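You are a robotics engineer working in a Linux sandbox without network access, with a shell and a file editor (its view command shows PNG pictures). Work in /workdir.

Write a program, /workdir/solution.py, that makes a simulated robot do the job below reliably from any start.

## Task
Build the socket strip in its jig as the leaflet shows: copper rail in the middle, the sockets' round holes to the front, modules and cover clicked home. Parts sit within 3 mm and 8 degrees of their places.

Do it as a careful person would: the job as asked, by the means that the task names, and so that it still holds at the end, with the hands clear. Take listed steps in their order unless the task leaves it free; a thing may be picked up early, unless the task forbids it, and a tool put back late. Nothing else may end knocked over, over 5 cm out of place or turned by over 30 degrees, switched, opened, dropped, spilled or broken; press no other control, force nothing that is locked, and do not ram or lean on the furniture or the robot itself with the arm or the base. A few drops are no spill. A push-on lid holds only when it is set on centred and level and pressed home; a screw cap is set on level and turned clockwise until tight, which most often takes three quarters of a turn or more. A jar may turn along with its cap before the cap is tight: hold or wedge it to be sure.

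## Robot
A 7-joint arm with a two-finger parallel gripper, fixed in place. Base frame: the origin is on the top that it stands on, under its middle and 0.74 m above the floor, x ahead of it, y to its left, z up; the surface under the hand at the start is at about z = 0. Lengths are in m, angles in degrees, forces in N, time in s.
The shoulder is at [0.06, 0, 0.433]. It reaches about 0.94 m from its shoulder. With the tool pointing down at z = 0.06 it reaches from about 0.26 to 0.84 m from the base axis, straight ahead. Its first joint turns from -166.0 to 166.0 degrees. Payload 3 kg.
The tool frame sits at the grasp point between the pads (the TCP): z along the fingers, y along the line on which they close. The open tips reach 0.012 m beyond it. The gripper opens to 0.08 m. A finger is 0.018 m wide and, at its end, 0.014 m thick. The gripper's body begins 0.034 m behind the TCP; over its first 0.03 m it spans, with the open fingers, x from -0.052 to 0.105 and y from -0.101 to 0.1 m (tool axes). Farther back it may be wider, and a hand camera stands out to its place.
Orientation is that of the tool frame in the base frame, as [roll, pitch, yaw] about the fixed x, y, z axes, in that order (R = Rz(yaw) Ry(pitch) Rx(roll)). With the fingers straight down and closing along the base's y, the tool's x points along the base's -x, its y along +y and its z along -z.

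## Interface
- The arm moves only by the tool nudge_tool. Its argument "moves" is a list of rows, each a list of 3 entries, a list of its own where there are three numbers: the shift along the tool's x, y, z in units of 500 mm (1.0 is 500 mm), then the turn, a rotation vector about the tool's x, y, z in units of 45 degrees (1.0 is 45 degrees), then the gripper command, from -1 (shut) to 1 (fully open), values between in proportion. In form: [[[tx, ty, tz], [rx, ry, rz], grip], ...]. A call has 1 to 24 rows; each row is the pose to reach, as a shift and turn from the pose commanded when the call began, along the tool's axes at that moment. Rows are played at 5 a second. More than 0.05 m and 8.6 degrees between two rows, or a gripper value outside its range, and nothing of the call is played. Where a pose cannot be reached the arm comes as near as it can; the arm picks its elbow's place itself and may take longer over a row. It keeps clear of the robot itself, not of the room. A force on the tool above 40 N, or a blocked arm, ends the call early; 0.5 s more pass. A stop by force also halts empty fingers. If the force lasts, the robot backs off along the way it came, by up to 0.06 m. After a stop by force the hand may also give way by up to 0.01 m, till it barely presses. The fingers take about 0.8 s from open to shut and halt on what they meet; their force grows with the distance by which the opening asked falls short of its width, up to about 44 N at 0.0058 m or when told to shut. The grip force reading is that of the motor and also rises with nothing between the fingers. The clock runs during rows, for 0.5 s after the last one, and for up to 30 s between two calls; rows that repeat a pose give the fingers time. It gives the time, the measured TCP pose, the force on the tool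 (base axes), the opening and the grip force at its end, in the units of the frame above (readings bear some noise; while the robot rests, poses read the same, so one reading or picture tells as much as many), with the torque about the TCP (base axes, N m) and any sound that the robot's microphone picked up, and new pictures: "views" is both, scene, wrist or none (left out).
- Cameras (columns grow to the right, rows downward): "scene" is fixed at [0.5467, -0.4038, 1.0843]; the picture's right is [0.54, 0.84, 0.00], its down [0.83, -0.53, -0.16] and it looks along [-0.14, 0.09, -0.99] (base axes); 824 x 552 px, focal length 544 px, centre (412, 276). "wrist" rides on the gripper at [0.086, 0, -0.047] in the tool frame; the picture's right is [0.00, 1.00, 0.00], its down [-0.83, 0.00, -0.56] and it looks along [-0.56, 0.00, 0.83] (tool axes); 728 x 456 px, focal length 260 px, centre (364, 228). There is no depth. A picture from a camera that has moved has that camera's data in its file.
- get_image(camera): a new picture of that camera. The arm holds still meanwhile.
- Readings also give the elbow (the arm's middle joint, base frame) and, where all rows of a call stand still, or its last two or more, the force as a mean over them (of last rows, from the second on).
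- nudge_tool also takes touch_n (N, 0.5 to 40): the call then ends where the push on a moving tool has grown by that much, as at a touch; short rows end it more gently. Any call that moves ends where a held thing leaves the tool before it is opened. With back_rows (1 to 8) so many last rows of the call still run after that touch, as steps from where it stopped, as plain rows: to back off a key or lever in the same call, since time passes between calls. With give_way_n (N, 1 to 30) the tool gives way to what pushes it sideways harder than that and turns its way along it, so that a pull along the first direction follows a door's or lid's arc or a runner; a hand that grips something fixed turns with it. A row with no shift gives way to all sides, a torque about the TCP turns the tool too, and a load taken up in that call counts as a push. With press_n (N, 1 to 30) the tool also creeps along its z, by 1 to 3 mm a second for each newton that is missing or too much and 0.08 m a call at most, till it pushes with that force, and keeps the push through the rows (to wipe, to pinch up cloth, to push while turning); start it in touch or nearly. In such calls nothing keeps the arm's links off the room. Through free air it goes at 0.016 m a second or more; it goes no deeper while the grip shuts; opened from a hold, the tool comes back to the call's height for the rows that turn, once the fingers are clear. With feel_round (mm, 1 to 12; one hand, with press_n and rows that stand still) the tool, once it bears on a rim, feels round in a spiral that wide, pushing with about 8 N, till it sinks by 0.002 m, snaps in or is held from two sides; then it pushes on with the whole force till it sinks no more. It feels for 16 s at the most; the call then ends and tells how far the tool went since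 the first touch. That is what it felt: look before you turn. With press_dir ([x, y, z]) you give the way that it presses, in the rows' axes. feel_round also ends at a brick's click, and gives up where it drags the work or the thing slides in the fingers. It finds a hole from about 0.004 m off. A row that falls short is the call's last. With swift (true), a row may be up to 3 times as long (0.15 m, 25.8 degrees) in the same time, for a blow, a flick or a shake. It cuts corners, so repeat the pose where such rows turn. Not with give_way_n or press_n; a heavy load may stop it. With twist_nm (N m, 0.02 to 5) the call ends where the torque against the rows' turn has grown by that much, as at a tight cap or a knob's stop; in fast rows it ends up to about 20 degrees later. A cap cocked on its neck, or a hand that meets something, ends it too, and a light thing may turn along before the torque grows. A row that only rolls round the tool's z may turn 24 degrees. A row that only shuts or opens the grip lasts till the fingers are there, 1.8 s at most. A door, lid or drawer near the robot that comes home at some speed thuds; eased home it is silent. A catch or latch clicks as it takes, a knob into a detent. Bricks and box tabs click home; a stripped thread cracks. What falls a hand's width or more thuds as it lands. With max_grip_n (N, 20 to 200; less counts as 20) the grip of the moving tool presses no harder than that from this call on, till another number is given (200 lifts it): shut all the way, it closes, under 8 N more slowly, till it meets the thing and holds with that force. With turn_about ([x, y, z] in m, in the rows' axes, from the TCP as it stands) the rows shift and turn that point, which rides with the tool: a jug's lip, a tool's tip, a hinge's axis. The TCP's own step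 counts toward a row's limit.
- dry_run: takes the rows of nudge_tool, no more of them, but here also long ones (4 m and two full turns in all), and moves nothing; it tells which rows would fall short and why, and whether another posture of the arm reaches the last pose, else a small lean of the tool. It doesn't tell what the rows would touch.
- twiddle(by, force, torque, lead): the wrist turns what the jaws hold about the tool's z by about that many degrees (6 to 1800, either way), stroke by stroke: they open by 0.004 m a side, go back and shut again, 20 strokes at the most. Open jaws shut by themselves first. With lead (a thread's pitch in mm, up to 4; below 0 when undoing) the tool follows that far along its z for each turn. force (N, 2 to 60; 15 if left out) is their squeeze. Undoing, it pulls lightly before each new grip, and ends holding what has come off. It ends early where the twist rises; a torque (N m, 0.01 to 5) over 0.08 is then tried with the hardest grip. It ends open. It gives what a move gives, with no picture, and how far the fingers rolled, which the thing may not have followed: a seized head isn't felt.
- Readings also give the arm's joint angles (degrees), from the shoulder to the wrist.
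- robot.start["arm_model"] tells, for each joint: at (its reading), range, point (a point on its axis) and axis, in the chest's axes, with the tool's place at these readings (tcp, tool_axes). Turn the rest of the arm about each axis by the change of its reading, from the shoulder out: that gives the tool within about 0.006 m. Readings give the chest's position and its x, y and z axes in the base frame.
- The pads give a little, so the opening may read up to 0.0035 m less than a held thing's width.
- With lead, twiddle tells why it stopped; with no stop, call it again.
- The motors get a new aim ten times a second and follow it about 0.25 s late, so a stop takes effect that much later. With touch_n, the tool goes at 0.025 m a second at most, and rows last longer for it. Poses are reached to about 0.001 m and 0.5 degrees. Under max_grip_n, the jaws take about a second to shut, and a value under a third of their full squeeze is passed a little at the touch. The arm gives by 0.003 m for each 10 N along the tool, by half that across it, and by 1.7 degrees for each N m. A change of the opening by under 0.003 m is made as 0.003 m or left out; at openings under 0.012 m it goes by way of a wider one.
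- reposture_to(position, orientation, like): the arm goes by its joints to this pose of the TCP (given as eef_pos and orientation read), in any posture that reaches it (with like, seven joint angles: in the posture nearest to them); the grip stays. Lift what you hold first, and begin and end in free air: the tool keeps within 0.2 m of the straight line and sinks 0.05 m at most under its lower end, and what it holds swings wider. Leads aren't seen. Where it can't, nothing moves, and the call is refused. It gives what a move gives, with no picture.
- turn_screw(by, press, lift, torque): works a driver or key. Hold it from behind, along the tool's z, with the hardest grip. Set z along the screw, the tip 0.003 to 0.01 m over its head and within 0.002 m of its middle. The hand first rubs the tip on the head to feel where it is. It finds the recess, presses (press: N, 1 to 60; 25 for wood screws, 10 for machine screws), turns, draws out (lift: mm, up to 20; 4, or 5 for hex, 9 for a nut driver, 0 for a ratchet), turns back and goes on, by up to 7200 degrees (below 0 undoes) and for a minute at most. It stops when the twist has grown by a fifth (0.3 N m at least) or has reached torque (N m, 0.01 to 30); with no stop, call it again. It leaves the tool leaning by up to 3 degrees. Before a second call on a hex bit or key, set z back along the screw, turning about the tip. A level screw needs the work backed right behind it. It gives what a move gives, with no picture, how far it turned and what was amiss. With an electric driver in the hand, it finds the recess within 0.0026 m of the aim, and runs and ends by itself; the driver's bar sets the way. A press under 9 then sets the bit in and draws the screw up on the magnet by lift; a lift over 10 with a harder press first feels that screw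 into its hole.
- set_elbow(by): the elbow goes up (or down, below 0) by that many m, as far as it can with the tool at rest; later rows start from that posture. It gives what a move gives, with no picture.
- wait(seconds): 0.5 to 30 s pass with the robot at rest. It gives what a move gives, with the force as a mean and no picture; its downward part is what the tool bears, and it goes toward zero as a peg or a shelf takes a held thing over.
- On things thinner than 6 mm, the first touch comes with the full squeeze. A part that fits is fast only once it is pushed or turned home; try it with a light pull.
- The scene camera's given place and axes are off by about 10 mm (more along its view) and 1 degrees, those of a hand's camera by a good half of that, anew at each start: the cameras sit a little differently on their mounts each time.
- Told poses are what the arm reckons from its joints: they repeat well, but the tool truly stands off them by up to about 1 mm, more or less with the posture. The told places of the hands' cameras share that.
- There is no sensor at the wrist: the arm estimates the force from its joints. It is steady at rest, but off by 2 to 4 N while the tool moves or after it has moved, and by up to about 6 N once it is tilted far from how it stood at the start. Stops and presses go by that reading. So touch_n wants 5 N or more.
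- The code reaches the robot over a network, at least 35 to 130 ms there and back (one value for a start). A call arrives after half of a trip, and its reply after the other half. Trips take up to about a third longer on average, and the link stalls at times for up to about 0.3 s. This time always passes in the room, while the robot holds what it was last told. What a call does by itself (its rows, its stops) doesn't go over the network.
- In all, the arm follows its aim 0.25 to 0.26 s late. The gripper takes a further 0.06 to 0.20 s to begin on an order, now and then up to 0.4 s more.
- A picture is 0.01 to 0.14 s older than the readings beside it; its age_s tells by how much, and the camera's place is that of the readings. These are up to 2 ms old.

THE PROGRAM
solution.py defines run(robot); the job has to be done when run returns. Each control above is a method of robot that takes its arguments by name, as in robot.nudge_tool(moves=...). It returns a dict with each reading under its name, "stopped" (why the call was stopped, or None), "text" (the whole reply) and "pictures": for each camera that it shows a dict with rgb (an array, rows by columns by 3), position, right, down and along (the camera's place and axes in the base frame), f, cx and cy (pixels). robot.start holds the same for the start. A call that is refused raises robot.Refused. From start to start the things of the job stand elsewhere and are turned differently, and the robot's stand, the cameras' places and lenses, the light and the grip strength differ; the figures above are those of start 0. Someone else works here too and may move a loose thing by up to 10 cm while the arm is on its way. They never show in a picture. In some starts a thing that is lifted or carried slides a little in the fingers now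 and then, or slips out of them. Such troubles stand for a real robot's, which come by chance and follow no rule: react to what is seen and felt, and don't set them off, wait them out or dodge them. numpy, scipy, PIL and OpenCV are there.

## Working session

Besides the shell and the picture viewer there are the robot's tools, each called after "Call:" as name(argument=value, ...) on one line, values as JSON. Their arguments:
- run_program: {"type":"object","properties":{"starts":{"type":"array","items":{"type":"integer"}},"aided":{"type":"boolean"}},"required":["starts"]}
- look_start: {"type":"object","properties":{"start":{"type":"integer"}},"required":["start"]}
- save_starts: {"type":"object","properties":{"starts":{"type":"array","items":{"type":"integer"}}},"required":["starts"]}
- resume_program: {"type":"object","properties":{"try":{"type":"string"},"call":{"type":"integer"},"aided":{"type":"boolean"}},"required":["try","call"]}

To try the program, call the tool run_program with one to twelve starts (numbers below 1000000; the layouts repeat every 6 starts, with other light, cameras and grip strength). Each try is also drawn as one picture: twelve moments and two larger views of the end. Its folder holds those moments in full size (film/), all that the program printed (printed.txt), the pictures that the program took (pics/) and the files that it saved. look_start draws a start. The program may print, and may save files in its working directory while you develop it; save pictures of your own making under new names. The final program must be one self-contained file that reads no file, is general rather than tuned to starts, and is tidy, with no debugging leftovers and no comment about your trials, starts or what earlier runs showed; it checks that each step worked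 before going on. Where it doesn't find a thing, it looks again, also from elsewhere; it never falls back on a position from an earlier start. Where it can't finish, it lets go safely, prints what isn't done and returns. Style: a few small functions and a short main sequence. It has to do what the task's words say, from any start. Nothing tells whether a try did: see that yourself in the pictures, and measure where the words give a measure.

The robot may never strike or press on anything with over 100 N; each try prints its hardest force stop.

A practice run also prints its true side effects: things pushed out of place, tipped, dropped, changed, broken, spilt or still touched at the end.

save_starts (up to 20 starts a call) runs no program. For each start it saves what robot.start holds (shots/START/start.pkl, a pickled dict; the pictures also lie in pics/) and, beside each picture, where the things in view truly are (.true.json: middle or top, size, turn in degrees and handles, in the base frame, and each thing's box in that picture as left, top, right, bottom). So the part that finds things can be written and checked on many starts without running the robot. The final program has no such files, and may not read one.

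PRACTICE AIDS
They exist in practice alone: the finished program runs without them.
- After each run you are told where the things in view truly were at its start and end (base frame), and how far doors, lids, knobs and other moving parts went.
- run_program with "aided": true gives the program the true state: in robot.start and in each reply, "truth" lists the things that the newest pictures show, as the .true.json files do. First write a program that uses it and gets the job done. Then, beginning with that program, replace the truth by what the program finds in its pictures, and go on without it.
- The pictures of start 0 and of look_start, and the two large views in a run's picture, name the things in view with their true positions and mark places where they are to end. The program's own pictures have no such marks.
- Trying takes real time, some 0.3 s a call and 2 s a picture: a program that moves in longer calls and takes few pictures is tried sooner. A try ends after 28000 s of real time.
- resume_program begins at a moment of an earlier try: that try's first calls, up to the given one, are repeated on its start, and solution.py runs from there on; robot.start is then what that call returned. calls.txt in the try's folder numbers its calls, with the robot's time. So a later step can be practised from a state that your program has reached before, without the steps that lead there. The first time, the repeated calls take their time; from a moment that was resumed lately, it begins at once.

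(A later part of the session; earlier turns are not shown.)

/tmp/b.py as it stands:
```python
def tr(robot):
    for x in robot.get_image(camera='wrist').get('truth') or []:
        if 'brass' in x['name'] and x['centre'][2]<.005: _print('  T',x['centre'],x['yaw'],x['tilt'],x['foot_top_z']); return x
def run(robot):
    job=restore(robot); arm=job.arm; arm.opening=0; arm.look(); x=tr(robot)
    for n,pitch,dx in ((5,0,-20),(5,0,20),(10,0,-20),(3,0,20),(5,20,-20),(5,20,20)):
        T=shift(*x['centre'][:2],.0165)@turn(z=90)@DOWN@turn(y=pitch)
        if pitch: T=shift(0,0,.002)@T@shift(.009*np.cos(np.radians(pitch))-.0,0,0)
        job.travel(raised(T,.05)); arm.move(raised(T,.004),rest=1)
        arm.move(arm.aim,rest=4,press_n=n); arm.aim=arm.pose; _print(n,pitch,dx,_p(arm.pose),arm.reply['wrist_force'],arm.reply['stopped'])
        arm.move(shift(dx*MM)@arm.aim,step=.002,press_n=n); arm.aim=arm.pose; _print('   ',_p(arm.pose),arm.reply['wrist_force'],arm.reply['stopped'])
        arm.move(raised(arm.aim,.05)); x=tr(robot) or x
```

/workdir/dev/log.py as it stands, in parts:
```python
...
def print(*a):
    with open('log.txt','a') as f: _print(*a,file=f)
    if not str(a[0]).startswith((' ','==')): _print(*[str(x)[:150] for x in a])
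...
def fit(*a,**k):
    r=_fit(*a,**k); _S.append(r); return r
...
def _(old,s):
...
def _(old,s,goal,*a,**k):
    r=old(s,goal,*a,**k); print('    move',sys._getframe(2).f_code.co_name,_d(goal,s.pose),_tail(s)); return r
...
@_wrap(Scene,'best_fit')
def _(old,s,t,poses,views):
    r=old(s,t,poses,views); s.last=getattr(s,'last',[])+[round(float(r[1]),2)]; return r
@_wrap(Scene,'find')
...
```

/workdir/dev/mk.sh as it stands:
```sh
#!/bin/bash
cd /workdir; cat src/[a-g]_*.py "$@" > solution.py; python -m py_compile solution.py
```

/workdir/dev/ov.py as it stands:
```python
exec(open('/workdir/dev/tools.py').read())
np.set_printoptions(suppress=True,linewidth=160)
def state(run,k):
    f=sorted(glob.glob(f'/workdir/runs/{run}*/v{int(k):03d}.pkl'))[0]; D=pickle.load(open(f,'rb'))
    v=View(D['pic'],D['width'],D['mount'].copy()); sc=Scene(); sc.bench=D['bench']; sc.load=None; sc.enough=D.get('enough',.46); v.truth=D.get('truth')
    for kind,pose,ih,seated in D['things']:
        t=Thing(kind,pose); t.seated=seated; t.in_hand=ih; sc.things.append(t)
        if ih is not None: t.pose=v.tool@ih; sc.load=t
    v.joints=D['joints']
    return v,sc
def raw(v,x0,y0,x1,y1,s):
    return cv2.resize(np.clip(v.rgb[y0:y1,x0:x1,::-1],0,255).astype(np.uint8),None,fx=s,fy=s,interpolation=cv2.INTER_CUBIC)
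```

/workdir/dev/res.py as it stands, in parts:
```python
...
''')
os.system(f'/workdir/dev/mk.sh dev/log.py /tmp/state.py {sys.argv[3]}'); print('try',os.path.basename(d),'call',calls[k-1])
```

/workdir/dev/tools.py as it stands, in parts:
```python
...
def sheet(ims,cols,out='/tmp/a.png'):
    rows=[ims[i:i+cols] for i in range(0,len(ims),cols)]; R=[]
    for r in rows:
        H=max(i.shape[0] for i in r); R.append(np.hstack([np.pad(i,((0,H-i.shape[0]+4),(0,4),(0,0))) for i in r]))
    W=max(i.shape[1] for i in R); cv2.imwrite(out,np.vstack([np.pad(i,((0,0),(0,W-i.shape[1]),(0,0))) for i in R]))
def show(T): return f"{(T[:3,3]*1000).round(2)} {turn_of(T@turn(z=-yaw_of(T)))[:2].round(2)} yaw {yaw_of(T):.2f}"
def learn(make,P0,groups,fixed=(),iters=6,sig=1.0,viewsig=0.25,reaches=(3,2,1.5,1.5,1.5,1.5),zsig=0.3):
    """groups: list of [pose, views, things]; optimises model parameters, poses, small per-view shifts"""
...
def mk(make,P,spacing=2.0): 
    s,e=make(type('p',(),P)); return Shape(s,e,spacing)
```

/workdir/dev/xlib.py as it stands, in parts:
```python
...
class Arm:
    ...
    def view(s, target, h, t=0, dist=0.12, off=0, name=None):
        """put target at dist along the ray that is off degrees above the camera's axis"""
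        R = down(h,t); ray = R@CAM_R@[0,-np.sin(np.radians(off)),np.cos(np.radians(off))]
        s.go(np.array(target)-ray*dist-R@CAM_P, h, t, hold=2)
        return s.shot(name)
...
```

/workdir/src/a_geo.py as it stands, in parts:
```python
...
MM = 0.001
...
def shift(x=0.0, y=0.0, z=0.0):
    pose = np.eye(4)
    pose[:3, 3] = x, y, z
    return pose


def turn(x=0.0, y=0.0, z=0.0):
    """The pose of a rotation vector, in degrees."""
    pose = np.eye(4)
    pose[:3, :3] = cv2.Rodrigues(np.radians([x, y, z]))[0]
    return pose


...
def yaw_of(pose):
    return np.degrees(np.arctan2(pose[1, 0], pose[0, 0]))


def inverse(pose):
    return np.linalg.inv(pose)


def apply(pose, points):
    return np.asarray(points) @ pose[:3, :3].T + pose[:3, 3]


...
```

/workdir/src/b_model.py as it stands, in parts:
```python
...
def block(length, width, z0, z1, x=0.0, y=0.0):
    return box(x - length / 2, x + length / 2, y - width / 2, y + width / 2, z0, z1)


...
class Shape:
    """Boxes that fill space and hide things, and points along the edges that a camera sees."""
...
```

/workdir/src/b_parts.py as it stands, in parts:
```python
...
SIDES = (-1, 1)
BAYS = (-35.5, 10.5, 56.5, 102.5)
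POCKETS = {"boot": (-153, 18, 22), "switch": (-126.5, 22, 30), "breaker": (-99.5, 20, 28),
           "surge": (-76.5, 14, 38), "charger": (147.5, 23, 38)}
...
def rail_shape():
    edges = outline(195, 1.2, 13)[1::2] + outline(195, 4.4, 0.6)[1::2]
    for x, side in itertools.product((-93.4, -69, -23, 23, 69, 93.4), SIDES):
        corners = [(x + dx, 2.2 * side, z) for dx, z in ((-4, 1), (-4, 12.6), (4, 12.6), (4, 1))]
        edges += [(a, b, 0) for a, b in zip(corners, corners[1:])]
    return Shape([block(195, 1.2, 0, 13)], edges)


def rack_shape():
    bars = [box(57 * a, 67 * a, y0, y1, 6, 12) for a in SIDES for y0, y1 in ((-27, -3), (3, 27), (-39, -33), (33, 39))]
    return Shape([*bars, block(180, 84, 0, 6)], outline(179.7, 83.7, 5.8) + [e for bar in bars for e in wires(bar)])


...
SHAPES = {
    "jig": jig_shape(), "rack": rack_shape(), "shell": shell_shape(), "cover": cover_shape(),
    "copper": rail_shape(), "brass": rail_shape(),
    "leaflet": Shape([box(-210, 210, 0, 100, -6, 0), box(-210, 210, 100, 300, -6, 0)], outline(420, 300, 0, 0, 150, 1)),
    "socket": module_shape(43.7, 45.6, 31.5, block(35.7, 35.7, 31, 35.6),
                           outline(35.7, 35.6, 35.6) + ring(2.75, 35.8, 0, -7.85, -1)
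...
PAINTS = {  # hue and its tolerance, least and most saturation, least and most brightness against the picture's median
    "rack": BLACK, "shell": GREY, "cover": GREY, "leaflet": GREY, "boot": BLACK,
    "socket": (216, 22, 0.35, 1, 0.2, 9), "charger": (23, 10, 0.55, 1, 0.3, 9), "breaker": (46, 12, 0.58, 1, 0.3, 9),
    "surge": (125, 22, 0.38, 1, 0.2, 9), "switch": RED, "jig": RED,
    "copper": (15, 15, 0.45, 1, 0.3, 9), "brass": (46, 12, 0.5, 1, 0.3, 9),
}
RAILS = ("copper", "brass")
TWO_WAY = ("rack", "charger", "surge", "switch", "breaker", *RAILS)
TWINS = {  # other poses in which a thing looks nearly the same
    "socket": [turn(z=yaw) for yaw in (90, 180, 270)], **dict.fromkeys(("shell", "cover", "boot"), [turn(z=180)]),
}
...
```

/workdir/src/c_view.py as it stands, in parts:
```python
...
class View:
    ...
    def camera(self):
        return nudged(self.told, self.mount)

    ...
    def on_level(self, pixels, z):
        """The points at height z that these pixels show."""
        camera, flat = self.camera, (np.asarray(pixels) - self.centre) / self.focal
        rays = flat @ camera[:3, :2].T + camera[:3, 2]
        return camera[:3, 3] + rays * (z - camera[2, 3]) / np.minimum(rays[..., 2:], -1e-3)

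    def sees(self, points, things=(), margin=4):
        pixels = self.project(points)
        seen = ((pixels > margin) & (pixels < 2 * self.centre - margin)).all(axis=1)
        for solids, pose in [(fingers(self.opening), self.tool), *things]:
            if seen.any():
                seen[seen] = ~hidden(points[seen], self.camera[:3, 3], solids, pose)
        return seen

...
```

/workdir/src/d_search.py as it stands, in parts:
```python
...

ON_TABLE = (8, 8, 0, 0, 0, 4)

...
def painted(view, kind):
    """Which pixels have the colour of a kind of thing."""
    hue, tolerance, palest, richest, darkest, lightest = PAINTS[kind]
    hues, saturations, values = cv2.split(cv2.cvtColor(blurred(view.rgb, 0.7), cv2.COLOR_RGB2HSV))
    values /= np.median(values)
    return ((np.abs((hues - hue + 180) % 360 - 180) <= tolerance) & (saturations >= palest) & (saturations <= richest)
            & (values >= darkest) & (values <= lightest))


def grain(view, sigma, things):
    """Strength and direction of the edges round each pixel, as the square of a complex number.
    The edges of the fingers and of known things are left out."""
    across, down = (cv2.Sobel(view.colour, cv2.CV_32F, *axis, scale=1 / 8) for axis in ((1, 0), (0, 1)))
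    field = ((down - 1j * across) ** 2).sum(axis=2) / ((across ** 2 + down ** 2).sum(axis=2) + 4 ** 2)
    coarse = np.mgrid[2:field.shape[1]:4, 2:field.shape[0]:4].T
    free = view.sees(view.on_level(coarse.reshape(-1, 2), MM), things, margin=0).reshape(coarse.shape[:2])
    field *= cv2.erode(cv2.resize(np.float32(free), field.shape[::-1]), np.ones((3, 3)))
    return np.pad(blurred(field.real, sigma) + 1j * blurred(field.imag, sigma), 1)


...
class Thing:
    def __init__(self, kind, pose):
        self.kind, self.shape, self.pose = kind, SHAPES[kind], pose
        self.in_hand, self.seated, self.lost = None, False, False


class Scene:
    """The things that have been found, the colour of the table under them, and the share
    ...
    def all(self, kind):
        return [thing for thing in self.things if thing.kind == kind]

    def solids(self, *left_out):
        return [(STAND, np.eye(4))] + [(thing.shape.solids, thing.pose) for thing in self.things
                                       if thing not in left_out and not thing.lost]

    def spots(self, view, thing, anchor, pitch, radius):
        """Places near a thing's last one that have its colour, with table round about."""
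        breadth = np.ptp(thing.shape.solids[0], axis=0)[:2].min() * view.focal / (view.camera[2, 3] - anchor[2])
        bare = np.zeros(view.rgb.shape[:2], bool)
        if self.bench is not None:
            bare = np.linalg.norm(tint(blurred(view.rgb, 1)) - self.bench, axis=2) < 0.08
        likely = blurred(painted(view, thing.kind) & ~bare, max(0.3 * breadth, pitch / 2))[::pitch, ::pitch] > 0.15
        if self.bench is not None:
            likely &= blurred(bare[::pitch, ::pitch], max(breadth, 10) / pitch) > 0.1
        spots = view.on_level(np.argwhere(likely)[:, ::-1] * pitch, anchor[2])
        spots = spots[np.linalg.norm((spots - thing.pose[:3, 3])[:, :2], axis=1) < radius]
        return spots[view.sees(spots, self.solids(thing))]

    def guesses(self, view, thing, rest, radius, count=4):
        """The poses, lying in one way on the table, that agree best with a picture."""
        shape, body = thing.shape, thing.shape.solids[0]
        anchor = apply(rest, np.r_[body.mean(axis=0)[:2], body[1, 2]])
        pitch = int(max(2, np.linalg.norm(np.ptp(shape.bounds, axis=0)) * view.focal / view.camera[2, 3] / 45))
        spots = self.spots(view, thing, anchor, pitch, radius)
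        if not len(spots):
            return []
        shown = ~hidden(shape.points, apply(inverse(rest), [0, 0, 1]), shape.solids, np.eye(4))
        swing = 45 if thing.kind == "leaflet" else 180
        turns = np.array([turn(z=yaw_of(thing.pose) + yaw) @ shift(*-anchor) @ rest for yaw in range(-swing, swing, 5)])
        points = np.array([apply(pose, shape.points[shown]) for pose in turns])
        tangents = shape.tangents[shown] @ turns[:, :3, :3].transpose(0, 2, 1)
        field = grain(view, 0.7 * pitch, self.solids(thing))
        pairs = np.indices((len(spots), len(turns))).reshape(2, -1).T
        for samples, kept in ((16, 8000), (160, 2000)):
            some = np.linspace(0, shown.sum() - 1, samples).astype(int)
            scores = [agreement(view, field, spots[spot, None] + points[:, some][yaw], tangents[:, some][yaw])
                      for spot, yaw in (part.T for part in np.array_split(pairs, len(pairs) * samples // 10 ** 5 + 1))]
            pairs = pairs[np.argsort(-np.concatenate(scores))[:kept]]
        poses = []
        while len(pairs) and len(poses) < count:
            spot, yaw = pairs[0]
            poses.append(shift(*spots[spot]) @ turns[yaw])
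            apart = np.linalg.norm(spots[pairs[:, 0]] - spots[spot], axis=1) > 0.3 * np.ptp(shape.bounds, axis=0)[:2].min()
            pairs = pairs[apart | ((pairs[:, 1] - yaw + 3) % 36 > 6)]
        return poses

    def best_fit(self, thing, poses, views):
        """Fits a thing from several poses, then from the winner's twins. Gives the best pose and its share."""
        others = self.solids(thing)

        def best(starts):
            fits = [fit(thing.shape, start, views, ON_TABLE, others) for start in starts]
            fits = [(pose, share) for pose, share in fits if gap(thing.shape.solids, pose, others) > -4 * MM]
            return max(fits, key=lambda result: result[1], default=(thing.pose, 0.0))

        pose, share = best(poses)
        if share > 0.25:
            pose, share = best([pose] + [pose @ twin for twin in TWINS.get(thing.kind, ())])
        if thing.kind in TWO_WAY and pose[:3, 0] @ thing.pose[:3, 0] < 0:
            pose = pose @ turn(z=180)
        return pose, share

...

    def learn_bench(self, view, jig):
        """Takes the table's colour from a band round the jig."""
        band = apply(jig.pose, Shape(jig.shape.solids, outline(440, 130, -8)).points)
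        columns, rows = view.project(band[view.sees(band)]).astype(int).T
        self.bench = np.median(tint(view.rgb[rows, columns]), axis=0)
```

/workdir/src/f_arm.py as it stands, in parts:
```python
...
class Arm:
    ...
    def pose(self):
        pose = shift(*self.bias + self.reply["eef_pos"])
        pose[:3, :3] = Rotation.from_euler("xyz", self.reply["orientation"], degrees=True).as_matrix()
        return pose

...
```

```bash
cd /workdir; sed -n '66,82p' runs/021_start21/calls.txt | cut -c1-150; head -5 runs/025_start21/calls.txt | cut -c1-200; cat runs/030*/calls.txt | cut -c1-200; sed -n '100,122p' runs/021_start21/log.txt | cut -c1-160
```

```text
66 116.3 s get_image
67 117.4 s nudge_tool
68 119.8 s nudge_tool
69 121.3 s nudge_tool
70 122.5 s nudge_tool
71 123.6 s reposture_to
72 124.4 s nudge_tool
73 125.7 s nudge_tool
74 127.7 s reposture_to
75 127.7 s get_image
76 129.8 s reposture_to
77 129.9 s get_image
78 134.0 s reposture_to
79 135.9 s reposture_to
80 135.9 s get_image
81 142.5 s reposture_to
82 142.6 s get_image
1 1.4 s nudge_tool
2 4.9 s reposture_to
3 5.0 s get_image
4 8.7 s reposture_to
5 8.8 s get_image
1 1.4 s nudge_tool
2 4.9 s reposture_to
3 5.0 s get_image
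4 8.7 s reposture_to
5 8.8 s get_image
6 12.6 s reposture_to
7 12.7 s get_image
8 14.9 s reposture_to
9 15.0 s get_image
10 17.2 s reposture_to
11 17.2 s get_image
12 19.2 s reposture_to
13 19.3 s get_image
14 21.4 s reposture_to
15 21.5 s get_image
16 23.5 s reposture_to
17 23.6 s get_image
18 26.5 s reposture_to
19 26.6 s get_image
20 28.6 s reposture_to
21 28.7 s get_image
22 31.0 s reposture_to
23 33.1 s reposture_to
24 33.2 s get_image
25 64.8 s reposture_to
26 66.5 s reposture_to
27 68.3 s nudge_tool
28 68.4 s get_image
29 70.7 s nudge_tool
30 73.1 s nudge_tool
31 74.7 s nudge_tool
32 75.9 s nudge_tool
33 78.4 s reposture_to
34 80.0 s reposture_to
35 80.1 s get_image
36 81.1 s nudge_tool
37 83.2 s nudge_tool
38 84.0 s nudge_tool
39 84.8 s nudge_tool
40 86.8 s nudge_tool
41 88.0 s nudge_tool
42 88.1 s get_image
43 90.2 s reposture_to
44 92.0 s nudge_tool
45 92.1 s get_image
46 93.3 s nudge_tool
47 95.7 s nudge_tool
48 97.1 s nudge_tool
49 98.3 s nudge_tool
50 100.0 s reposture_to
51 100.1 s get_image
52 101.1 s nudge_tool
53 103.1 s nudge_tool
54 104.5 s nudge_tool
55 105.7 s nudge_tool
56 106.9 s nudge_tool
57 108.2 s nudge_tool
58 109.0 s nudge_tool
59 110.2 s nudge_tool
60 111.6 s nudge_tool
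61 112.4 s nudge_tool
62 113.2 s nudge_tool
63 113.2 s get_image
64 114.7 s reposture_to
65 116.3 s nudge_tool
66 116.3 s get_image
67 117.4 s nudge_tool
68 119.8 s nudge_tool
69 121.3 s nudge_tool
70 122.5 s nudge_tool
71 123.6 s reposture_to
72 124.4 s nudge_tool
73 125.7 s nudge_tool
74 127.5 s reposture_to
75 127.6 s get_image
76 129.7 s reposture_to
77 129.7 s get_image
78 129.8 s get_image
79 129.9 s get_image
  look v17 bias [ 1.2 -1.1 -0. ]
  base [ 1.3 -0.2  0.  -0.   0.   0. ] 0.77
  sits copper [-1.   0.1  0.3 -0.7  0.   0.2] 0.62
== brass real 443s
  plan brass (450.7,-112.3,6.0) yaw -0.0 tilt 0.0 (180, 0, 0, -28)  0s
    swing [-17.  30.   0. 153.  -0.  -3. -17.] off 3.0 z72 t115 F[2.6, 0.4, 0.4] w0.0 g22.5
    move grip [ 0.  -0.1  0.1 -0.1 -0.  -0. ] t116 F[2.4, 0.4, 0.4] w23.9 g0.1
  look v18 bias [ 0.9 -0.9  0.2]
    move take [-0.6 -0.1 -0.2  0.1 -0.2 -0.3] t117 F[0.0, 0.8, 0.3] w14.1 g0.1
    move take [ 0.   0.1  0.3  0.  -0.  -0.3] t120 F[-0.3, 0.6, 0.5] w14.1 g0.0
    move grip [-0.1 -0.1  0.1  0.  -0.  -0.1] t121 F[-0.2, -0.1, 0.9] w3.4 g31.0
    move take [-0.5  0.1 -0.5  0.  -0.  -0.3] t122 F[0.8, -0.9, -0.6] w3.4 g30.8
!   swing [-25.  30.   0. 144.   0.   6. -25.] off 5.0 z76 t124 F[1.4, 1.0, 0.4] w0.0 g24.5 stopped=the held thing left the tool; the commanded pose is now the 
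brass: the fingers are empty
    move install [-0.5  1.7  0.1 -0.1  0.1 -0.2] t124 F[0.2, 0.4, 0.3] w0.0 g24.4
    move hunt [ 0.1  1.6  0.6 -0.1  0.1 -0.2] t126 F[1.8, 0.6, 0.2] w12.0 g0.0
    swing [-12.  34.  -4. 119.  -5.  52. -11.] off 1.0 z121 t128 F[1.3, -1.2, -0.4] w12.0 g0.0
  look v19 bias [ 1.  -0.9  0.5]
  TRUTH brass rail [0.45, -0.08, 0.013] 0.0 tilt 0 [0.006, 0.019]
  TRUTH brass rail [0.455, -0.133, 0.002] 0.0 tilt 90 [0.0, 0.005]
    swing [-52.  29.  19. 133.  20.  35.  38.] off 1.0 z121 t130 F[0.3, 0.3, 0.0] w12.0 g0.1
  look v20 bias [ 0.4 -1.4  0.3]
  TRUTH brass rail [0.45, -0.08, 0.013] 0.0 tilt 0 [0.006, 0.019]
```

View /workdir/runs/030_start21/film.png

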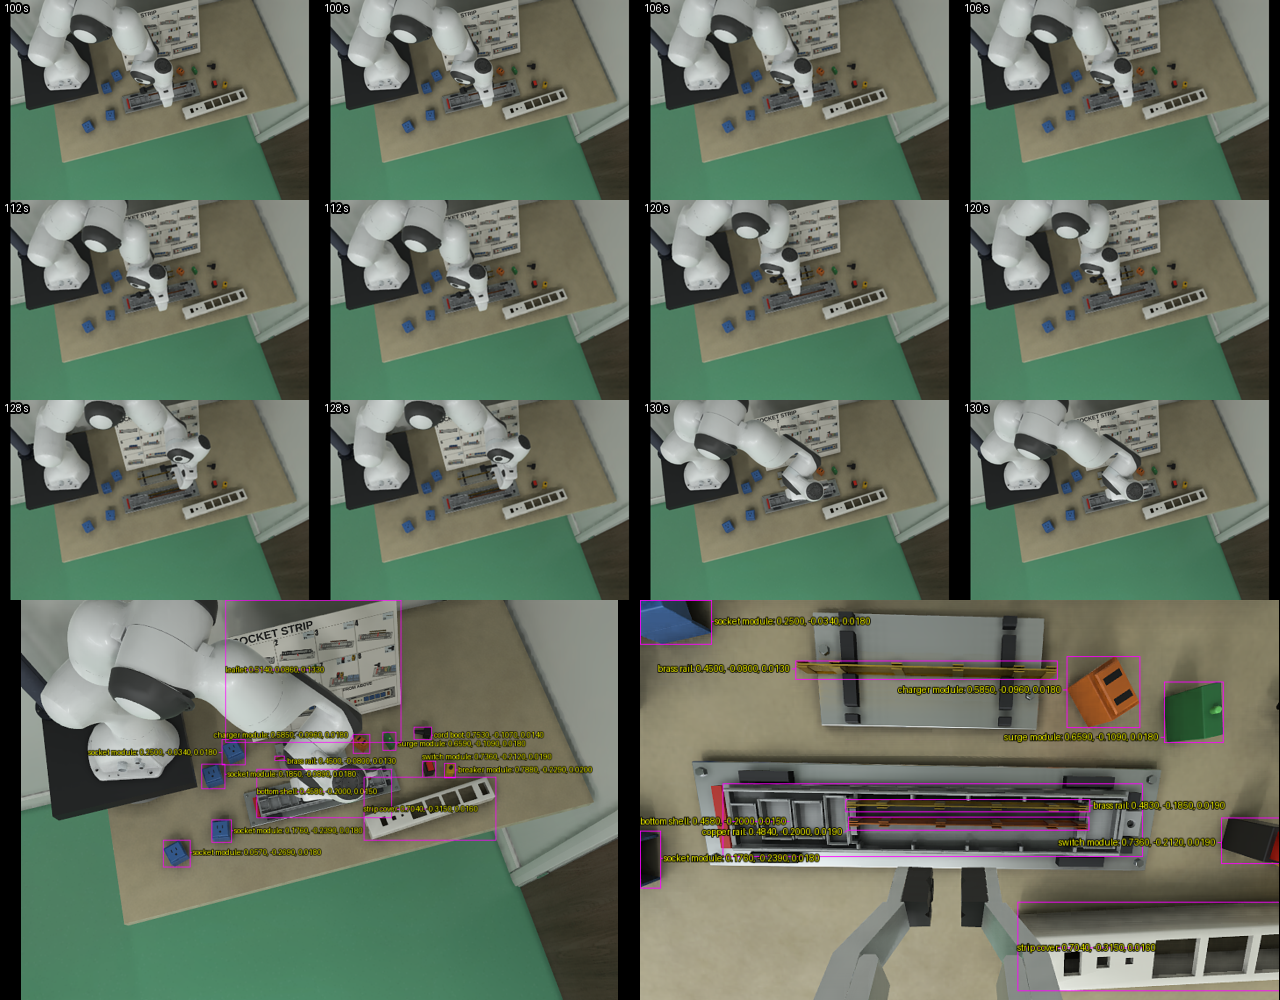

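```bash
cd /workdir; sed -i "s/'brass' in x/'copper' in x/" /tmp/b.py; tail -2 runs/027*/calls.txt; python dev/res.py 027_start21 5 /tmp/b.py
```

```text
105 160.3 s get_image
106 160.3 s get_image
try 027_start21 call 11
```

Call:
resume_program(try="027_start21", call=106, aided=true)

```text
start 21: the program ran to its end; ended at 208 s after 38 calls; force stops 1, the hardest at 40 N; side effects: none; picture: runs/031_start21/film.png
truly, at the start (base frame, m): bottom shell middle [0.299, -0.324, 0.007], turned 3.0 degrees; brass rail middle [0.45, -0.08, 0.013], turned 0.0 degrees; copper rail middle [0.45, -0.05, 0.013], turned 0.0 degrees; brass rail middle [0.45, -0.11, 0.013], turned 0.0 degrees; cord boot middle [0.753, -0.107, 0.014], turned -20.0 degrees; socket module middle [0.176, -0.239, 0.018], turned -9.0 degrees; socket module middle [0.057, -0.269, 0.018], turned 16.0 degrees; socket module middle [0.25, -0.034, 0.018], turned 13.0 degrees; socket module middle [0.185, -0.089, 0.018], turned 4.0 degrees; switch module middle [0.736, -0.212, 0.019], turned -3.0 degrees; breaker module middle [0.788, -0.229, 0.02], turned -24.0 degrees; charger module middle [0.585, -0.096, 0.018], turned 35.0 degrees; surge module middle [0.659, -0.109, 0.018], turned 14.0 degrees; strip cover middle [0.704, -0.315, 0.016], turned 4.0 degrees
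truly, at the end (base frame, m): bottom shell middle [0.459, -0.2, 0.015], turned 0.0 degrees; brass rail middle [0.45, -0.08, 0.013], turned 0.0 degrees; copper rail middle [0.592, -0.146, 0.002], turned 0.0 degrees; brass rail middle [0.45, -0.11, 0.013], turned 0.0 degrees; cord boot middle [0.753, -0.107, 0.014], turned -20.0 degrees; socket module middle [0.176, -0.239, 0.018], turned -9.0 degrees; socket module middle [0.057, -0.269, 0.018], turned 16.0 degrees; socket module middle [0.25, -0.034, 0.018], turned 13.0 degrees; socket module middle [0.185, -0.089, 0.018], turned 4.0 degrees; switch module middle [0.736, -0.212, 0.019], turned -3.0 degrees; breaker module middle [0.788, -0.229, 0.02], turned -24.0 degrees; charger module middle [0.584, -0.096, 0.018], turned 34.0 degrees; surge module middle [0.659, -0.109, 0.018], turned 14.0 degrees; strip cover middle [0.704, -0.315, 0.016], turned 4.0 degrees; leaflet middle [0.514, 0.086, 0.133], turned 1.0 degrees
  T [0.609, -0.146, 0.002] 0.0 90 [0.0, 0.005]
5 0 -20 (609.4,-146.4,20.6) yaw 89.8 tilt 0.3 [1.5, -0.3, 4.3] None
    (590.4,-146.3,16.8) yaw 89.9 tilt 0.3 [2.8, 0.7, 3.7] None
  T [0.602, -0.146, 0.002] 0.0 90 [0.0, 0.005]
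5 0 20 (601.7,-145.4,16.9) yaw 90.3 tilt 0.4 [0.1, 0.3, 5.0] None
    (621.3,-145.3,17.1) yaw 90.3 tilt 0.4 [-2.0, 0.6, 2.7] None
  T [0.61, -0.146, 0.002] 0.0 90 [0.0, 0.005]
10 0 -20 (609.7,-145.7,16.8) yaw 90.0 tilt 0.1 [-2.7, 1.2, 9.2] None
    (594.5,-145.8,17.1) yaw 90.1 tilt 0.4 [7.6, 2.3, 8.9] None
  T [0.592, -0.146, 0.002] 0.0 90 [0.0, 0.005]
3 0 20 (592.6,-146.4,20.6) yaw 90.1 tilt 0.2 [-0.3, 0.0, 3.2] None
    (612.2,-146.4,18.5) yaw 90.0 tilt 0.4 [-0.6, 1.6, 1.2] None
  T [0.592, -0.146, 0.002] 0.0 90 [0.0, 0.005]
5 20 -20 (592.5,-136.5,20.6) yaw 90.1 tilt 20.0 [0.4, -0.3, 1.4] None
    (575.3,-133.8,14.4) yaw 90.2 tilt 19.9 [5.4, -1.9, 6.1] None
  T [0.592, -0.146, 0.002] 0.0 90 [0.0, 0.005]
5 20 20 (591.9,-135.2,18.5) yaw 90.1 tilt 20.0 [-0.1, -0.3, -0.2] None
    (611.1,-134.1,14.4) yaw 89.9 tilt 20.0 [-4.1, -2.7, 5.4] None
  T [0.592, -0.146, 0.002] 0.0 90 [0.0, 0.005]
```

```bash
cd /workdir; grep -n -B2 -A1 "stopped" runs/031*/log.txt | cut -c1-230
```

```text
16-    move run [ 0.  -4.7  5.9  0.4  0.1  0.1] t185 F[1.3, -0.3, -1.0] w0.0 g21.2
17-    swing [-15.  41.   0. 121.   0.  17.  75.] off 1.0 z67 t186 F[0.4, 0.0, 1.1] w0.0 g21.6
18:    move run [-0.4  0.6 -0.2  0.3 -0.  -0.1] t187 F[0.2, -0.1, 1.3] w0.0 g0.0 stopped=stopped in row 3: the force on the tool passed its limit at 40 N (the readings are from after the stop); the commanded pose is now the measur
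19-    move run [ 0.   0.   0.1 -0.1  0.   0. ] t189 F[-0.3, 0.0, 3.2] w0.0 g0.0
```

```bash
cd /workdir; python - <<'E'
exec(open('/workdir/dev/ov.py').read())
for run,n in (('023',5),('024',1),('025',7),('026',6),('027',5),('031',1)):
  for k in range(1,n+1):
    v,sc=state(run,k); print(run,k,[(x['name'][0],x['centre'],x['yaw'],x['tilt']) for x in v.truth or [] if 'rail' in x['name'] and x['tilt']>10],(v.camera[:3,3]*1000).round(),round(yaw_of(v.tool)))
ims=[]
v,sc=state('026',6); ims.append(raw(v,290,120,410,330,4))
v,sc=state('025',2); ims.append(raw(v,310,240,390,450,4))
v,sc=state('027',2); ims.append(raw(v,290,120,410,330,4))
sheet(ims,3)
E
```

```text
023 1 [('b', [0.455, -0.133, 0.002], 0.0, 90)] [ 524. -253.  204.] 90
023 2 [('b', [0.455, -0.133, 0.002], 0.0, 90)] [ 398. -131.   90.] 180
023 3 [('b', [0.455, -0.133, 0.002], 0.0, 90)] [ 451. -184.   85.] -90
023 4 [('b', [0.455, -0.133, 0.002], 0.0, 90)] [460. -88.  85.] 90
023 5 [('b', [0.456, -0.133, 0.002], 0.0, 90)] [464. -52. 119.] 90
024 1 [('b', [0.455, -0.133, 0.002], 0.0, 90)] [ 524. -253.  204.] 90
025 1 [('b', [0.455, -0.133, 0.002], 0.0, 90)] [ 524. -253.  204.] 90
025 2 [('b', [0.419, -0.134, 0.002], 0.0, 90)] [ 256. -131.   82.] 180
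025 3 [('b', [0.419, -0.134, 0.002], 0.0, 90)] [ 254. -132.  122.] 180
025 4 [('b', [0.419, -0.134, 0.002], 0.0, 90)] [ 165. -306.  112.] 180
025 5 [('b', [0.419, -0.134, 0.002], 0.0, 90)] [ 415. -183.   95.] -90
025 6 [('b', [0.419, -0.134, 0.002], 0.0, 90)] [424. -87.  95.] 90
025 7 [('b', [0.419, -0.134, 0.002], 0.0, 90)] [424. -87.  94.] 90
026 1 [] [ 371. -199.  135.] 180
026 2 [('c', [0.25, -0.315, 0.002], 0.0, 90)] [ 138. -335.  120.] 180
026 3 [('c', [0.25, -0.315, 0.002], 0.0, 90)] [ 246. -363.   95.] -90
026 4 [('c', [0.25, -0.315, 0.002], 0.0, 90)] [ 255. -267.   95.] 90
026 5 [('c', [0.25, -0.315, 0.002], 0.0, 90)] [ 194. -313.  111.] 180
026 6 [('c', [0.249, -0.315, 0.06], 0.0, 90)] [ 193. -313.  121.] 180
027 1 [('c', [0.249, -0.316, 0.059], 0.0, 90)] [ 193. -314.  122.] -180
027 2 [('c', [0.608, -0.151, 0.028], 0.0, 90)] [ 553. -149.   90.] 180
027 3 [] [ 554. -146.   75.] 180
027 4 [('c', [0.609, -0.146, 0.002], 0.0, 90)] [ 554. -150.   75.] 180
027 5 [('c', [0.609, -0.146, 0.002], 0.0, 90)] [ 553. -149.  117.] 180
031 1 [('c', [0.609, -0.146, 0.002], 0.0, 90)] [ 554. -149.  117.] 180
```

View /tmp/a.png

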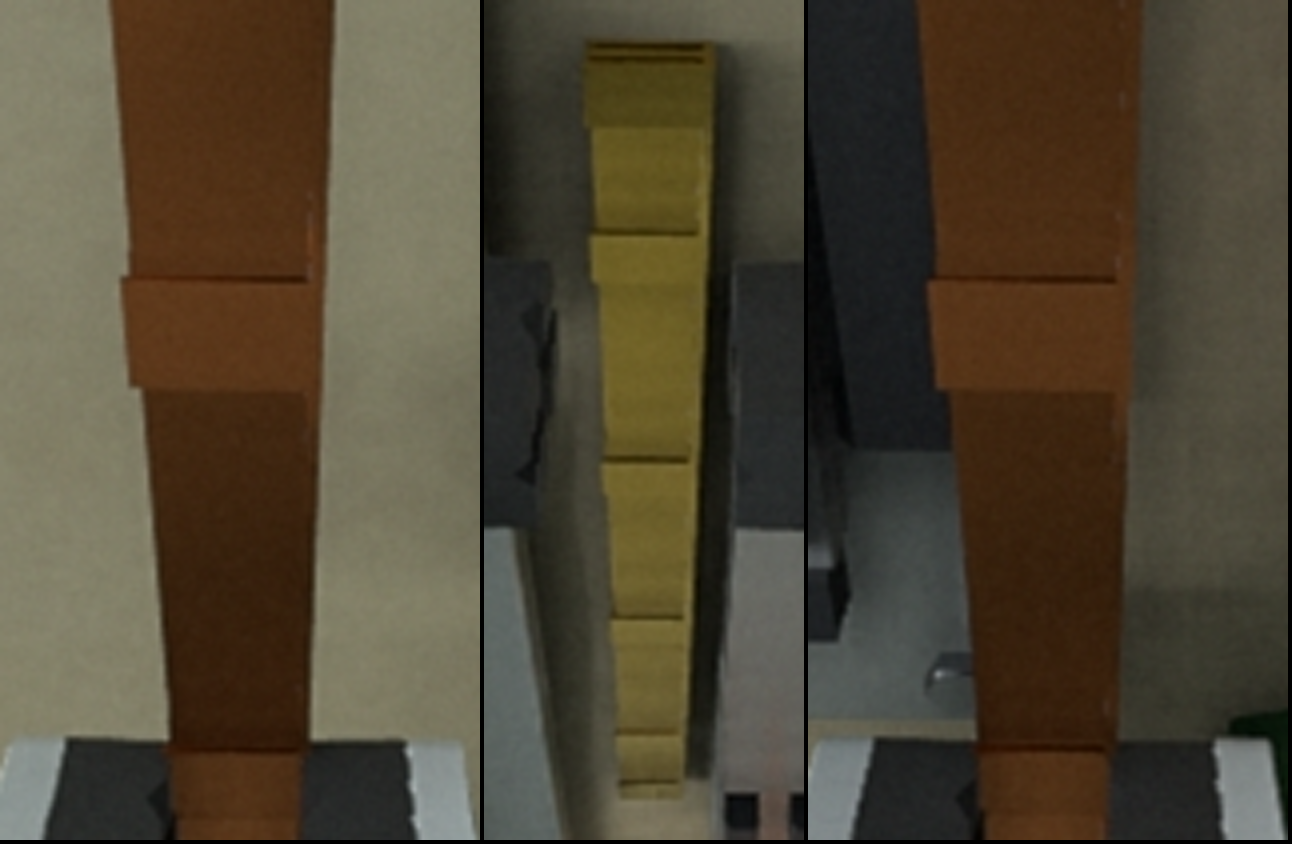

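```bash
cd /workdir; cat > /tmp/t.py <<'E'
exec(open('/workdir/dev/ov.py').read())
def make(p):
    e=[((-97.5,6.5,p.zf),(97.5,6.5,p.zf),0)]+[((97.5*s,-6.5,3.3),(97.5*s,6.5,3.3),0) for s in SIDES]
    cl=(-p.c3,-p.c2,-p.c1,p.c1,p.c2,p.c3)
    for x in cl:
        cs=[(x-p.h,p.yi,p.zc),(x-p.h,p.yc,p.zc),(x+p.h,p.yc,p.zc),(x+p.h,p.yi,p.zc)]
        e+=[(a,b,0) for a,b in zip(cs,cs[1:])]
    e+=[((a+p.h,p.yw,p.zw),(b-p.h,p.yw,p.zw),0) for a,b in zip(cl,cl[1:])]
    return [block(195,13,0,4.4)],e
P0=dict(zf=3.5,c1=23,c2=69,c3=93.4,h=4,yi=5.3,yc=-6.5,zc=4.4,yw=-6,zw=2.8)
G=[]
for run,ks,c in (('023',(2,3,4),(.455,-.133)),('025',(2,3,5,6),(.419,-.134)),('026',(2,3,4,5),(.25,-.315))):
    S=[state(run,k) for k in ks]; vs=[s[0] for s in S]; sc=S[0][1]; th=[(t.shape.solids,t.pose) for t in sc.things if t.kind in('jig','rack','shell')]
    r=[fit(mk(make,P0),shift(*c)@turn(z=y),vs,(3,3,0,0,0,1),th) for y in (0,180)]; print(run,[(show(a),round(b,3)) for a,b in r])
    G.append([r[0][0],vs,th])
P=learn(make,P0,G,fixed=('yi',),sig=.7)
print(np.round([x[1] for x in learn.edge],2))
for g in G:
    print([round(fit(mk(make,P),g[0]@turn(z=y),g[1],(3,3,0,0,0,1),g[2])[1],3) for y in (0,180)],[[round(fit(mk(make,P),g[0]@turn(z=y),[v],(3,3,0,0,0,1),g[2])[1],2) for y in (0,180)] for v in g[1]])
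E
python /tmp/t.py
```

```text
023 [('[ 455.38 -134.97   -0.  ] [0. 0.] yaw 0.37', np.float64(0.424)), ('[ 455.37 -135.28   -0.  ] [0. 0.] yaw 179.70', np.float64(0.508))]
025 [('[ 419.54 -135.41    0.  ] [0. 0.] yaw -0.33', np.float64(0.519)), ('[ 419.53 -135.32   -0.  ] [0. 0.] yaw 179.71', np.float64(0.536))]
026 [('[ 249.5  -317.05    0.  ] [0. 0.] yaw 0.47', np.float64(0.499)), ('[ 249.48 -316.66    0.  ] [0. 0.] yaw -179.66', np.float64(0.539))]
zf=4.62(0.23) c1=22.92(0.11) c2=68.80(0.13) c3=93.22(0.16) h=4.05(0.05) yc=-6.65(0.09) zc=4.51(0.20) yw=-6.00(0.70) zw=2.80(0.70)
  pose [ 455.4  -135.24    0.01] [-0.    0.02] yaw -0.31
  pose [ 419.52 -135.58    0.05] [0.   0.01] yaw -0.29
  pose [ 249.48 -316.77    0.14] [0.   0.02] yaw 0.40
  share 0.684 view offsets [0.08 0.15 0.07]
[0.85 0.54  nan 0.72 0.7  0.74 0.39 0.78 0.64 0.4  0.68 0.48 0.56 0.58 0.21 0.81 0.74 0.36 0.82 0.76 0.69  nan  nan  nan  nan  nan]
[np.float64(0.641), np.float64(0.478)] [[np.float64(0.73), np.float64(0.53)], [np.float64(0.7), np.float64(0.55)], [np.float64(0.71), np.float64(0.5)]]
[np.float64(0.56), np.float64(0.442)] [[np.float64(0.72), np.float64(0.57)], [np.float64(0.65), np.float64(0.55)], [np.float64(0.66), np.float64(0.58)], [np.float64(0.72), np.float64(0.51)]]
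[np.float64(0.622), np.float64(0.492)] [[np.float64(0.61), np.float64(0.57)], [np.float64(0.61), np.float64(0.57)], [np.float64(0.74), np.float64(0.52)], [np.float64(0.7), np.float64(0.55)]]
```

```bash
cd /workdir; sed -i 's/return \[block(195,13,0,4.4)\],e/return [block(195,11.6,0,2.8)],e/' /tmp/t.py; sed -i 's/round(fit/float(round(fit/g; s/\[1\],3) for/[1],3)) for/; s/\[1\],2) for/[1],2)) for/' /tmp/t.py; python /tmp/t.py
```

```text
023 [('[ 455.39 -135.61   -0.  ] [0. 0.] yaw -0.17', np.float64(0.489)), ('[ 455.39 -134.26   -0.  ] [-0.  0.] yaw -179.73', np.float64(0.347))]
025 [('[ 419.56 -135.72    0.  ] [-0.  0.] yaw -0.48', np.float64(0.488)), ('[ 419.55 -134.94   -0.  ] [-0.  0.] yaw 179.65', np.float64(0.472))]
026 [('[ 249.52 -316.91    0.  ] [-0.  0.] yaw 0.35', np.float64(0.573)), ('[ 249.51 -316.22    0.  ] [0. 0.] yaw -179.62', np.float64(0.435))]
zf=4.57(0.21) c1=22.93(0.10) c2=68.82(0.13) c3=93.25(0.16) h=4.05(0.05) yc=-6.67(0.09) zc=4.43(0.18) yw=-6.16(0.06) zw=2.71(0.21)
  pose [ 455.42 -135.24    0.05] [-0.    0.02] yaw -0.29
  pose [ 419.54 -135.56    0.11] [-0.    0.01] yaw -0.28
  pose [ 249.51 -316.75    0.19] [0.   0.02] yaw 0.39
  share 0.683 view offsets [0.08 0.18 0.06]
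[0.85 0.19 0.22 0.72 0.71 0.74 0.39 0.78 0.64 0.4  0.72 0.49 0.57 0.61 0.22 0.81 0.76 0.36 0.8  0.76 0.66 0.79 0.78 0.75 0.72 0.7 ]
[0.58, 0.352] [[0.72, 0.62], [0.6, 0.41], [0.7, 0.53]]
[0.54, 0.449] [[0.71, 0.66], [0.7, 0.67], [0.6, 0.46], [0.71, 0.59]]
[0.659, 0.391] [[0.67, 0.51], [0.66, 0.37], [0.76, 0.58], [0.76, 0.63]]
```

```bash
cd /workdir; python - <<'E'
def sub(f,a,b,n=1):
    s=open(f).read(); assert s.count(a)>=1,(f,a); open(f,'w').write(s.replace(a,b) if n==0 else s.replace(a,b,n))
p='src/b_parts.py'
sub(p,'''def rack_shape():''','''def flat_rail_shape():
    """A rail on its side, its foot towards +y."""
    edges = [((-97.5, 6.5, 4.4), (97.5, 6.5, 4.4), 0)]
    edges += [((a + 4, -6.15, 2.8), (b - 4, -6.15, 2.8), 0) for a, b in zip(CLIPS, CLIPS[1:])]
    for x in CLIPS:
        corners = [(x + dx, y, 4.4) for dx, y in ((-4, 5.3), (-4, -6.65), (4, -6.65), (4, 5.3))]
        edges += [(a, b, 0) for a, b in zip(corners, corners[1:])]
    return Shape([block(195, 12.4, 0, 2.8)], edges)


def rack_shape():''')
sub(p,"itertools.product((-93.4, -69, -23, 23, 69, 93.4), SIDES)","itertools.product(CLIPS, SIDES)")
sub(p,"POCKETS = {","CLIPS = (-93.4, -69, -23, 23, 69, 93.4)\nPOCKETS = {")
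sub(p,'''    "copper": rail_shape(), "brass": rail_shape(),
''','''    "copper": rail_shape(), "brass": rail_shape(), "flat copper": flat_rail_shape(), "flat brass": flat_rail_shape(),
''')
sub(p,'''RAILS = ("copper", "brass")
''','''RAILS, FLAT_RAILS = ("copper", "brass"), ("flat copper", "flat brass")
''')
sub(p,'dict.fromkeys(("shell", "cover", "boot"), [turn(z=180)]),','dict.fromkeys(("shell", "cover", "boot", *FLAT_RAILS), [turn(z=180)]),')
d='src/d_search.py'
sub(d,"= PAINTS[kind]","= PAINTS[kind.split()[-1]]")
sub(d,"ON_TABLE = (8, 8, 0, 0, 0, 4)","ON_TABLE, ANYHOW = (8, 8, 0, 0, 0, 4), (8, 8, 4, 2, 2, 4)")
sub(d,'''def grain(view, sigma, things):
    """Strength and direction of the edges round each pixel, as the square of a complex number.
    The edges of the fingers and of known things are left out."""''','''def grain(view, sigma, things, level):
    """Strength and direction of the edges round each pixel, as the square of a complex number.
    The edges of the fingers and of known things that stand above a level are left out."""''')
sub(d,"view.on_level(coarse.reshape(-1, 2), MM)","view.on_level(coarse.reshape(-1, 2), level + MM)")
sub(d,"field = grain(view, 0.7 * pitch, self.solids(thing))","field = grain(view, 0.7 * pitch, self.solids(thing), rest[2, 3])")
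sub(d,'''        self.kind, self.shape, self.pose = kind, SHAPES[kind], pose
        self.in_hand, self.seated, self.lost = None, False, False
''','''        self.kind, self.pose = kind, pose
        self.in_hand, self.seated, self.lost = None, False, False

    @property
    def shape(self):
        return SHAPES[self.kind]
''')
sub(d,'''        if self.bench is not None:
            likely &=''','''        if self.bench is not None and not thing.lost:
            likely &=''')
sub(d,"def best_fit(self, thing, poses, views):","def best_fit(self, thing, poses, views, freedom=ON_TABLE):")
sub(d,"fit(thing.shape, start, views, ON_TABLE, others)","fit(thing.shape, start, views, freedom, others)")
sub(d,'''    def learn_bench(''','''    def recover(self, thing, views):
        """Looks for a lost thing; it may have fallen onto others, and a rail onto its side."""
        name, results = thing.kind.split()[-1], []
        for thing.kind in (name, "flat " + name)[:1 + (name in RAILS)]:
            guesses = [guess for level in (0, 6, 12) for guess in self.guesses(views[0], thing, shift(z=level * MM), 0.4)]
            results.append((*self.best_fit(thing, guesses, views, ANYHOW), thing.kind))
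        pose, share, thing.kind = max(results, key=lambda result: result[1])
        if share > self.enough:
            thing.pose, thing.lost = pose, False
        return not thing.lost

    def learn_bench(''')
sub('dev/log.py',"def _(old,s,t,poses,views):\n    r=old(s,t,poses,views)","def _(old,s,t,*a):\n    r=old(s,t,*a)")
E
cat > /tmp/t.py <<'E'
exec(open('/workdir/dev/ov.py').read())
import time
bf=Scene.best_fit
def b2(s,t,*a):
    r=bf(s,t,*a); print('   ',t.kind,show(r[0]),round(r[1],3),'twin',round(fit(t.shape,r[0]@turn(z=180),a[1],ANYHOW,s.solids(t))[1],3)); return r
Scene.best_fit=b2
for run,ks,kind in (('021_start21',(19,20,21,22),'brass'),('019_start18',(22,23,24,25),'copper')):
    S=[state(run,k) for k in ks]; sc=S[0][1]
    t=[t for t in sc.all(kind) if abs(t.pose[2,3]-.006)>.003 and not t.seated][0]; t.lost=True; print(show(t.pose)); P=t.pose
    for n in (2,3,4):
        t.lost=True; t.pose=P
        t0=time.time(); print(n,sc.recover(t,[s[0] for s in S[:n]][::-1]),t.kind,round(time.time()-t0))
E
python /tmp/t.py
```

```text
[ 469.63 -147.85    0.  ] [0. 0.] yaw 0.10
    brass [ 468.76 -127.32   10.14] [ 2.91 -0.9 ] yaw -0.30 0.507 twin 0.509
    flat brass [ 455.69 -134.8    -0.14] [2.05 0.34] yaw 179.67 0.619 twin 0.617
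2 True flat brass 6
    brass [ 439.1  -126.78    8.2 ] [ 3.37 -2.24] yaw -0.39 0.517 twin 0.526
    flat brass [ 455.6  -134.76    0.07] [1.19 0.21] yaw 179.67 0.603 twin 0.595
3 True flat brass 6
    brass [ 506.65 -152.68    7.3 ] [-0.31  2.38] yaw 0.07 0.328 twin 0.323
    flat brass [ 455.5  -135.     -0.15] [3.16 0.13] yaw -0.30 0.63 twin 0.591
4 True flat brass 8
[449.   -49.3   50.95] [ 0.2 -0.3] yaw 0.10
    copper [422.74 -56.2    9.89] [ 0.73 -0.48] yaw 8.90 0.219 twin 0.223
    flat copper [447.61 -59.17  10.38] [2.86 1.41] yaw 6.32 0.702 twin 0.632
2 True flat copper 5
    copper [449.64 -69.41   7.75] [-2.95 -1.  ] yaw 5.95 0.342 twin 0.355
    flat copper [447.61 -59.92  11.81] [-0.    0.08] yaw 5.85 0.676 twin 0.605
3 True flat copper 6
    copper [450.47 -70.22   9.51] [-3.61 -1.48] yaw 5.64 0.33 twin 0.33
    flat copper [447.77 -60.02  11.88] [0.41 0.2 ] yaw 5.83 0.664 twin 0.605
4 True flat copper 7
```

```bash
cd /workdir; cat > /tmp/t.py <<'E'
exec(open('/workdir/dev/ov.py').read())
def bumps(view, pose):
    """How far the clips stand out on each of a flat rail's long edges"""
    out=[]
    for side in SIDES:
        places = np.add.outer(CLIPS[1:-1], [-9, -8, -7, -1, 0, 1, 7, 8, 9])
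        points = apply(pose, np.array([[x, 6.3*side, 3.5] for x in places.ravel()]) * MM)
        found, normals, _ = view.edges(points, pose[:3, 0], np.zeros(len(points)), 3)
        offsets = apply(inverse(pose), view.on_level(found, points[:, 2:]))[:, 1] * side / MM
        offsets = np.where(view.sees(points), offsets, np.nan).reshape(-1, 3, 3).mean(axis=2)
        out.append(offsets @ [-0.5, 1, -0.5])
    return np.array(out)
sh=SHAPES['flat brass']
for run,ks,c in (('021_start21',(19,20,21,22),(.4555,-.135,0,0)),('019_start18',(22,23,24,25,26,27),(.4477,-.06,.012,5.8)),('023',(2,3,4),(.455,-.135,0,0)),('025',(2,3,4,5,6),(.419,-.135,0,0)),('026',(2,3,4,5),(.25,-.316,0,0)),('026',(6,),(.249,-.316,.0575,0)),('027',(4,5),(.609,-.147,0,0))):
    for k in ks:
        v,sc=state(run,k); th=[(t.shape.solids,t.pose) for t in sc.things if t.kind in('jig','rack','shell')]
        r=[fit(sh,shift(*c[:3])@turn(z=c[3]+y),[v],(3,3,0,0,0,1),th) for y in (0,180)]
        b=bumps(v,r[0][0]); print(run,k,round(r[0][1],2),round(r[1][1],2),b.round(2).tolist(),np.round(np.nanmedian(b[0]-b[1]),2))
E
python /tmp/t.py 2>&1 | grep -v Warn
```

```text
021_start21 19 0.65 0.64 [[0.66, 0.42, 0.45, 0.56], [0.0, 0.04, 0.07, -0.07]] 0.51
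021_start21 20 0.66 0.63 [[0.3, 0.55, 0.38, 0.64], [0.03, -0.14, -0.02, -0.11]] 0.54
021_start21 21 0.62 0.62 [[0.27, 0.51, 0.65, 0.49], [0.02, -0.13, 0.17, -0.06]] 0.52
021_start21 22 0.76 0.53 [[nan, -0.07, -0.04, -0.27], [nan, -0.09, -0.07, -0.15]] 0.02
019_start18 22 0.75 0.55 [[-0.48, -0.14, -0.09, -0.44], [-0.07, 0.33, 0.81, 0.92]] -0.69
019_start18 23 0.7 0.63 [[-0.04, 0.02, nan, nan], [0.27, 0.4, 0.4, nan]] -0.34
019_start18 24 0.72 0.63 [[-0.02, -0.17, -0.16, -0.05], [nan, nan, 0.54, 0.15]] -0.45
019_start18 25 0.74 0.68 [[-0.08, -0.13, 0.05, -0.06], [0.65, 0.61, 0.6, 0.34]] -0.64
019_start18 26 0.68 0.66 [[0.61, 0.69, 0.71, 0.67], [-0.32, -0.13, -0.32, 0.11]] 0.87
019_start18 27 0.68 0.66 [[0.76, 0.75, 0.58, 0.69], [-0.15, 0.0, -0.05, -0.1]] 0.77
023 2 0.73 0.63 [[nan, 0.71, 0.72, 0.73], [nan, -0.02, 0.01, -0.08]] 0.73
023 3 0.61 0.45 [[-0.42, 0.25, 0.2, -0.55], [-0.1, 0.0, 0.67, 1.23]] -0.39
023 4 0.73 0.58 [[1.77, 1.79, 1.67, 1.84], [0.06, 0.1, 0.01, -0.07]] 1.7
025 2 0.72 0.67 [[0.74, 0.72, 0.56, 0.13], [0.08, -0.14, 0.08, -0.14]] 0.56
025 3 0.73 0.71 [[0.67, nan, nan, nan], [0.07, nan, nan, nan]] 0.6
025 4 0.56 0.47 [[0.58, -1.96, -0.17, nan], [0.74, 2.84, 2.32, 3.41]] -2.48
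025 5 0.63 0.54 [[-0.2, -0.23, -0.08, -0.29], [0.07, 0.7, 1.19, 1.23]] -1.1
025 6 0.73 0.41 [[1.64, 1.68, 1.56, 1.63], [-0.02, -0.06, 0.01, -0.06]] 1.67
026 2 0.66 0.5 [[0.71, 0.66, 0.4, 0.11], [0.08, 0.02, -0.12, 0.16]] 0.58
026 3 0.65 0.43 [[-0.49, 0.02, 0.0, -0.11], [0.68, 0.1, 0.59, 1.12]] -0.88
026 4 0.79 0.63 [[1.68, 1.54, 1.54, 1.62], [0.03, -0.01, 0.11, -0.01]] 1.6
026 5 0.78 0.64 [[nan, 0.72, 0.69, 0.63], [nan, 0.06, -0.02, 0.1]] 0.66
026 6 0.74 0.6 [[nan, 0.82, 0.15, 0.65], [nan, 0.01, nan, nan]] 0.81
027 4 0.69 0.58 [[nan, 0.58, 1.09, nan], [nan, -0.02, nan, nan]] 0.6
027 5 0.59 0.64 [[nan, 0.22, 0.19, nan], [nan, 1.27, 0.11, nan]] -0.48
```

```bash
cd /workdir; python - <<'E'
exec(open('/workdir/dev/ov.py').read())
v,sc=state('025',2); J=sc.all('jig')[0].pose
print(apply(inverse(J),v.on_level([[229,66],[214,66],[246,66]],.0115))*1000)
v,sc=state('021_start21',20); J=sc.all('jig')[0].pose
print(apply(inverse(J),v.on_level([[73,195],[88,293],[584,204],[569,300]],.011))*1000)
R=sc.all('rack')[0].pose
print(apply(inverse(R),v.on_level([[213,57],[445,108]],.009))*1000)
E
```

```text
[[-190.12593463   39.25619109    3.5       ]
 [-190.052944     35.76806578    3.5       ]
 [-190.20865038   43.20906664    3.5       ]]
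[[-186.73433461   37.83619633    3.        ]
 [-187.45230772  -38.19610677    3.        ]
 [ 190.53065743   37.73989237    3.        ]
 [ 190.42206818  -38.13217354    3.        ]]
[[-79.60394922  14.52854605   9.        ]
 [ 81.57603905 -15.78737614   9.        ]]
```

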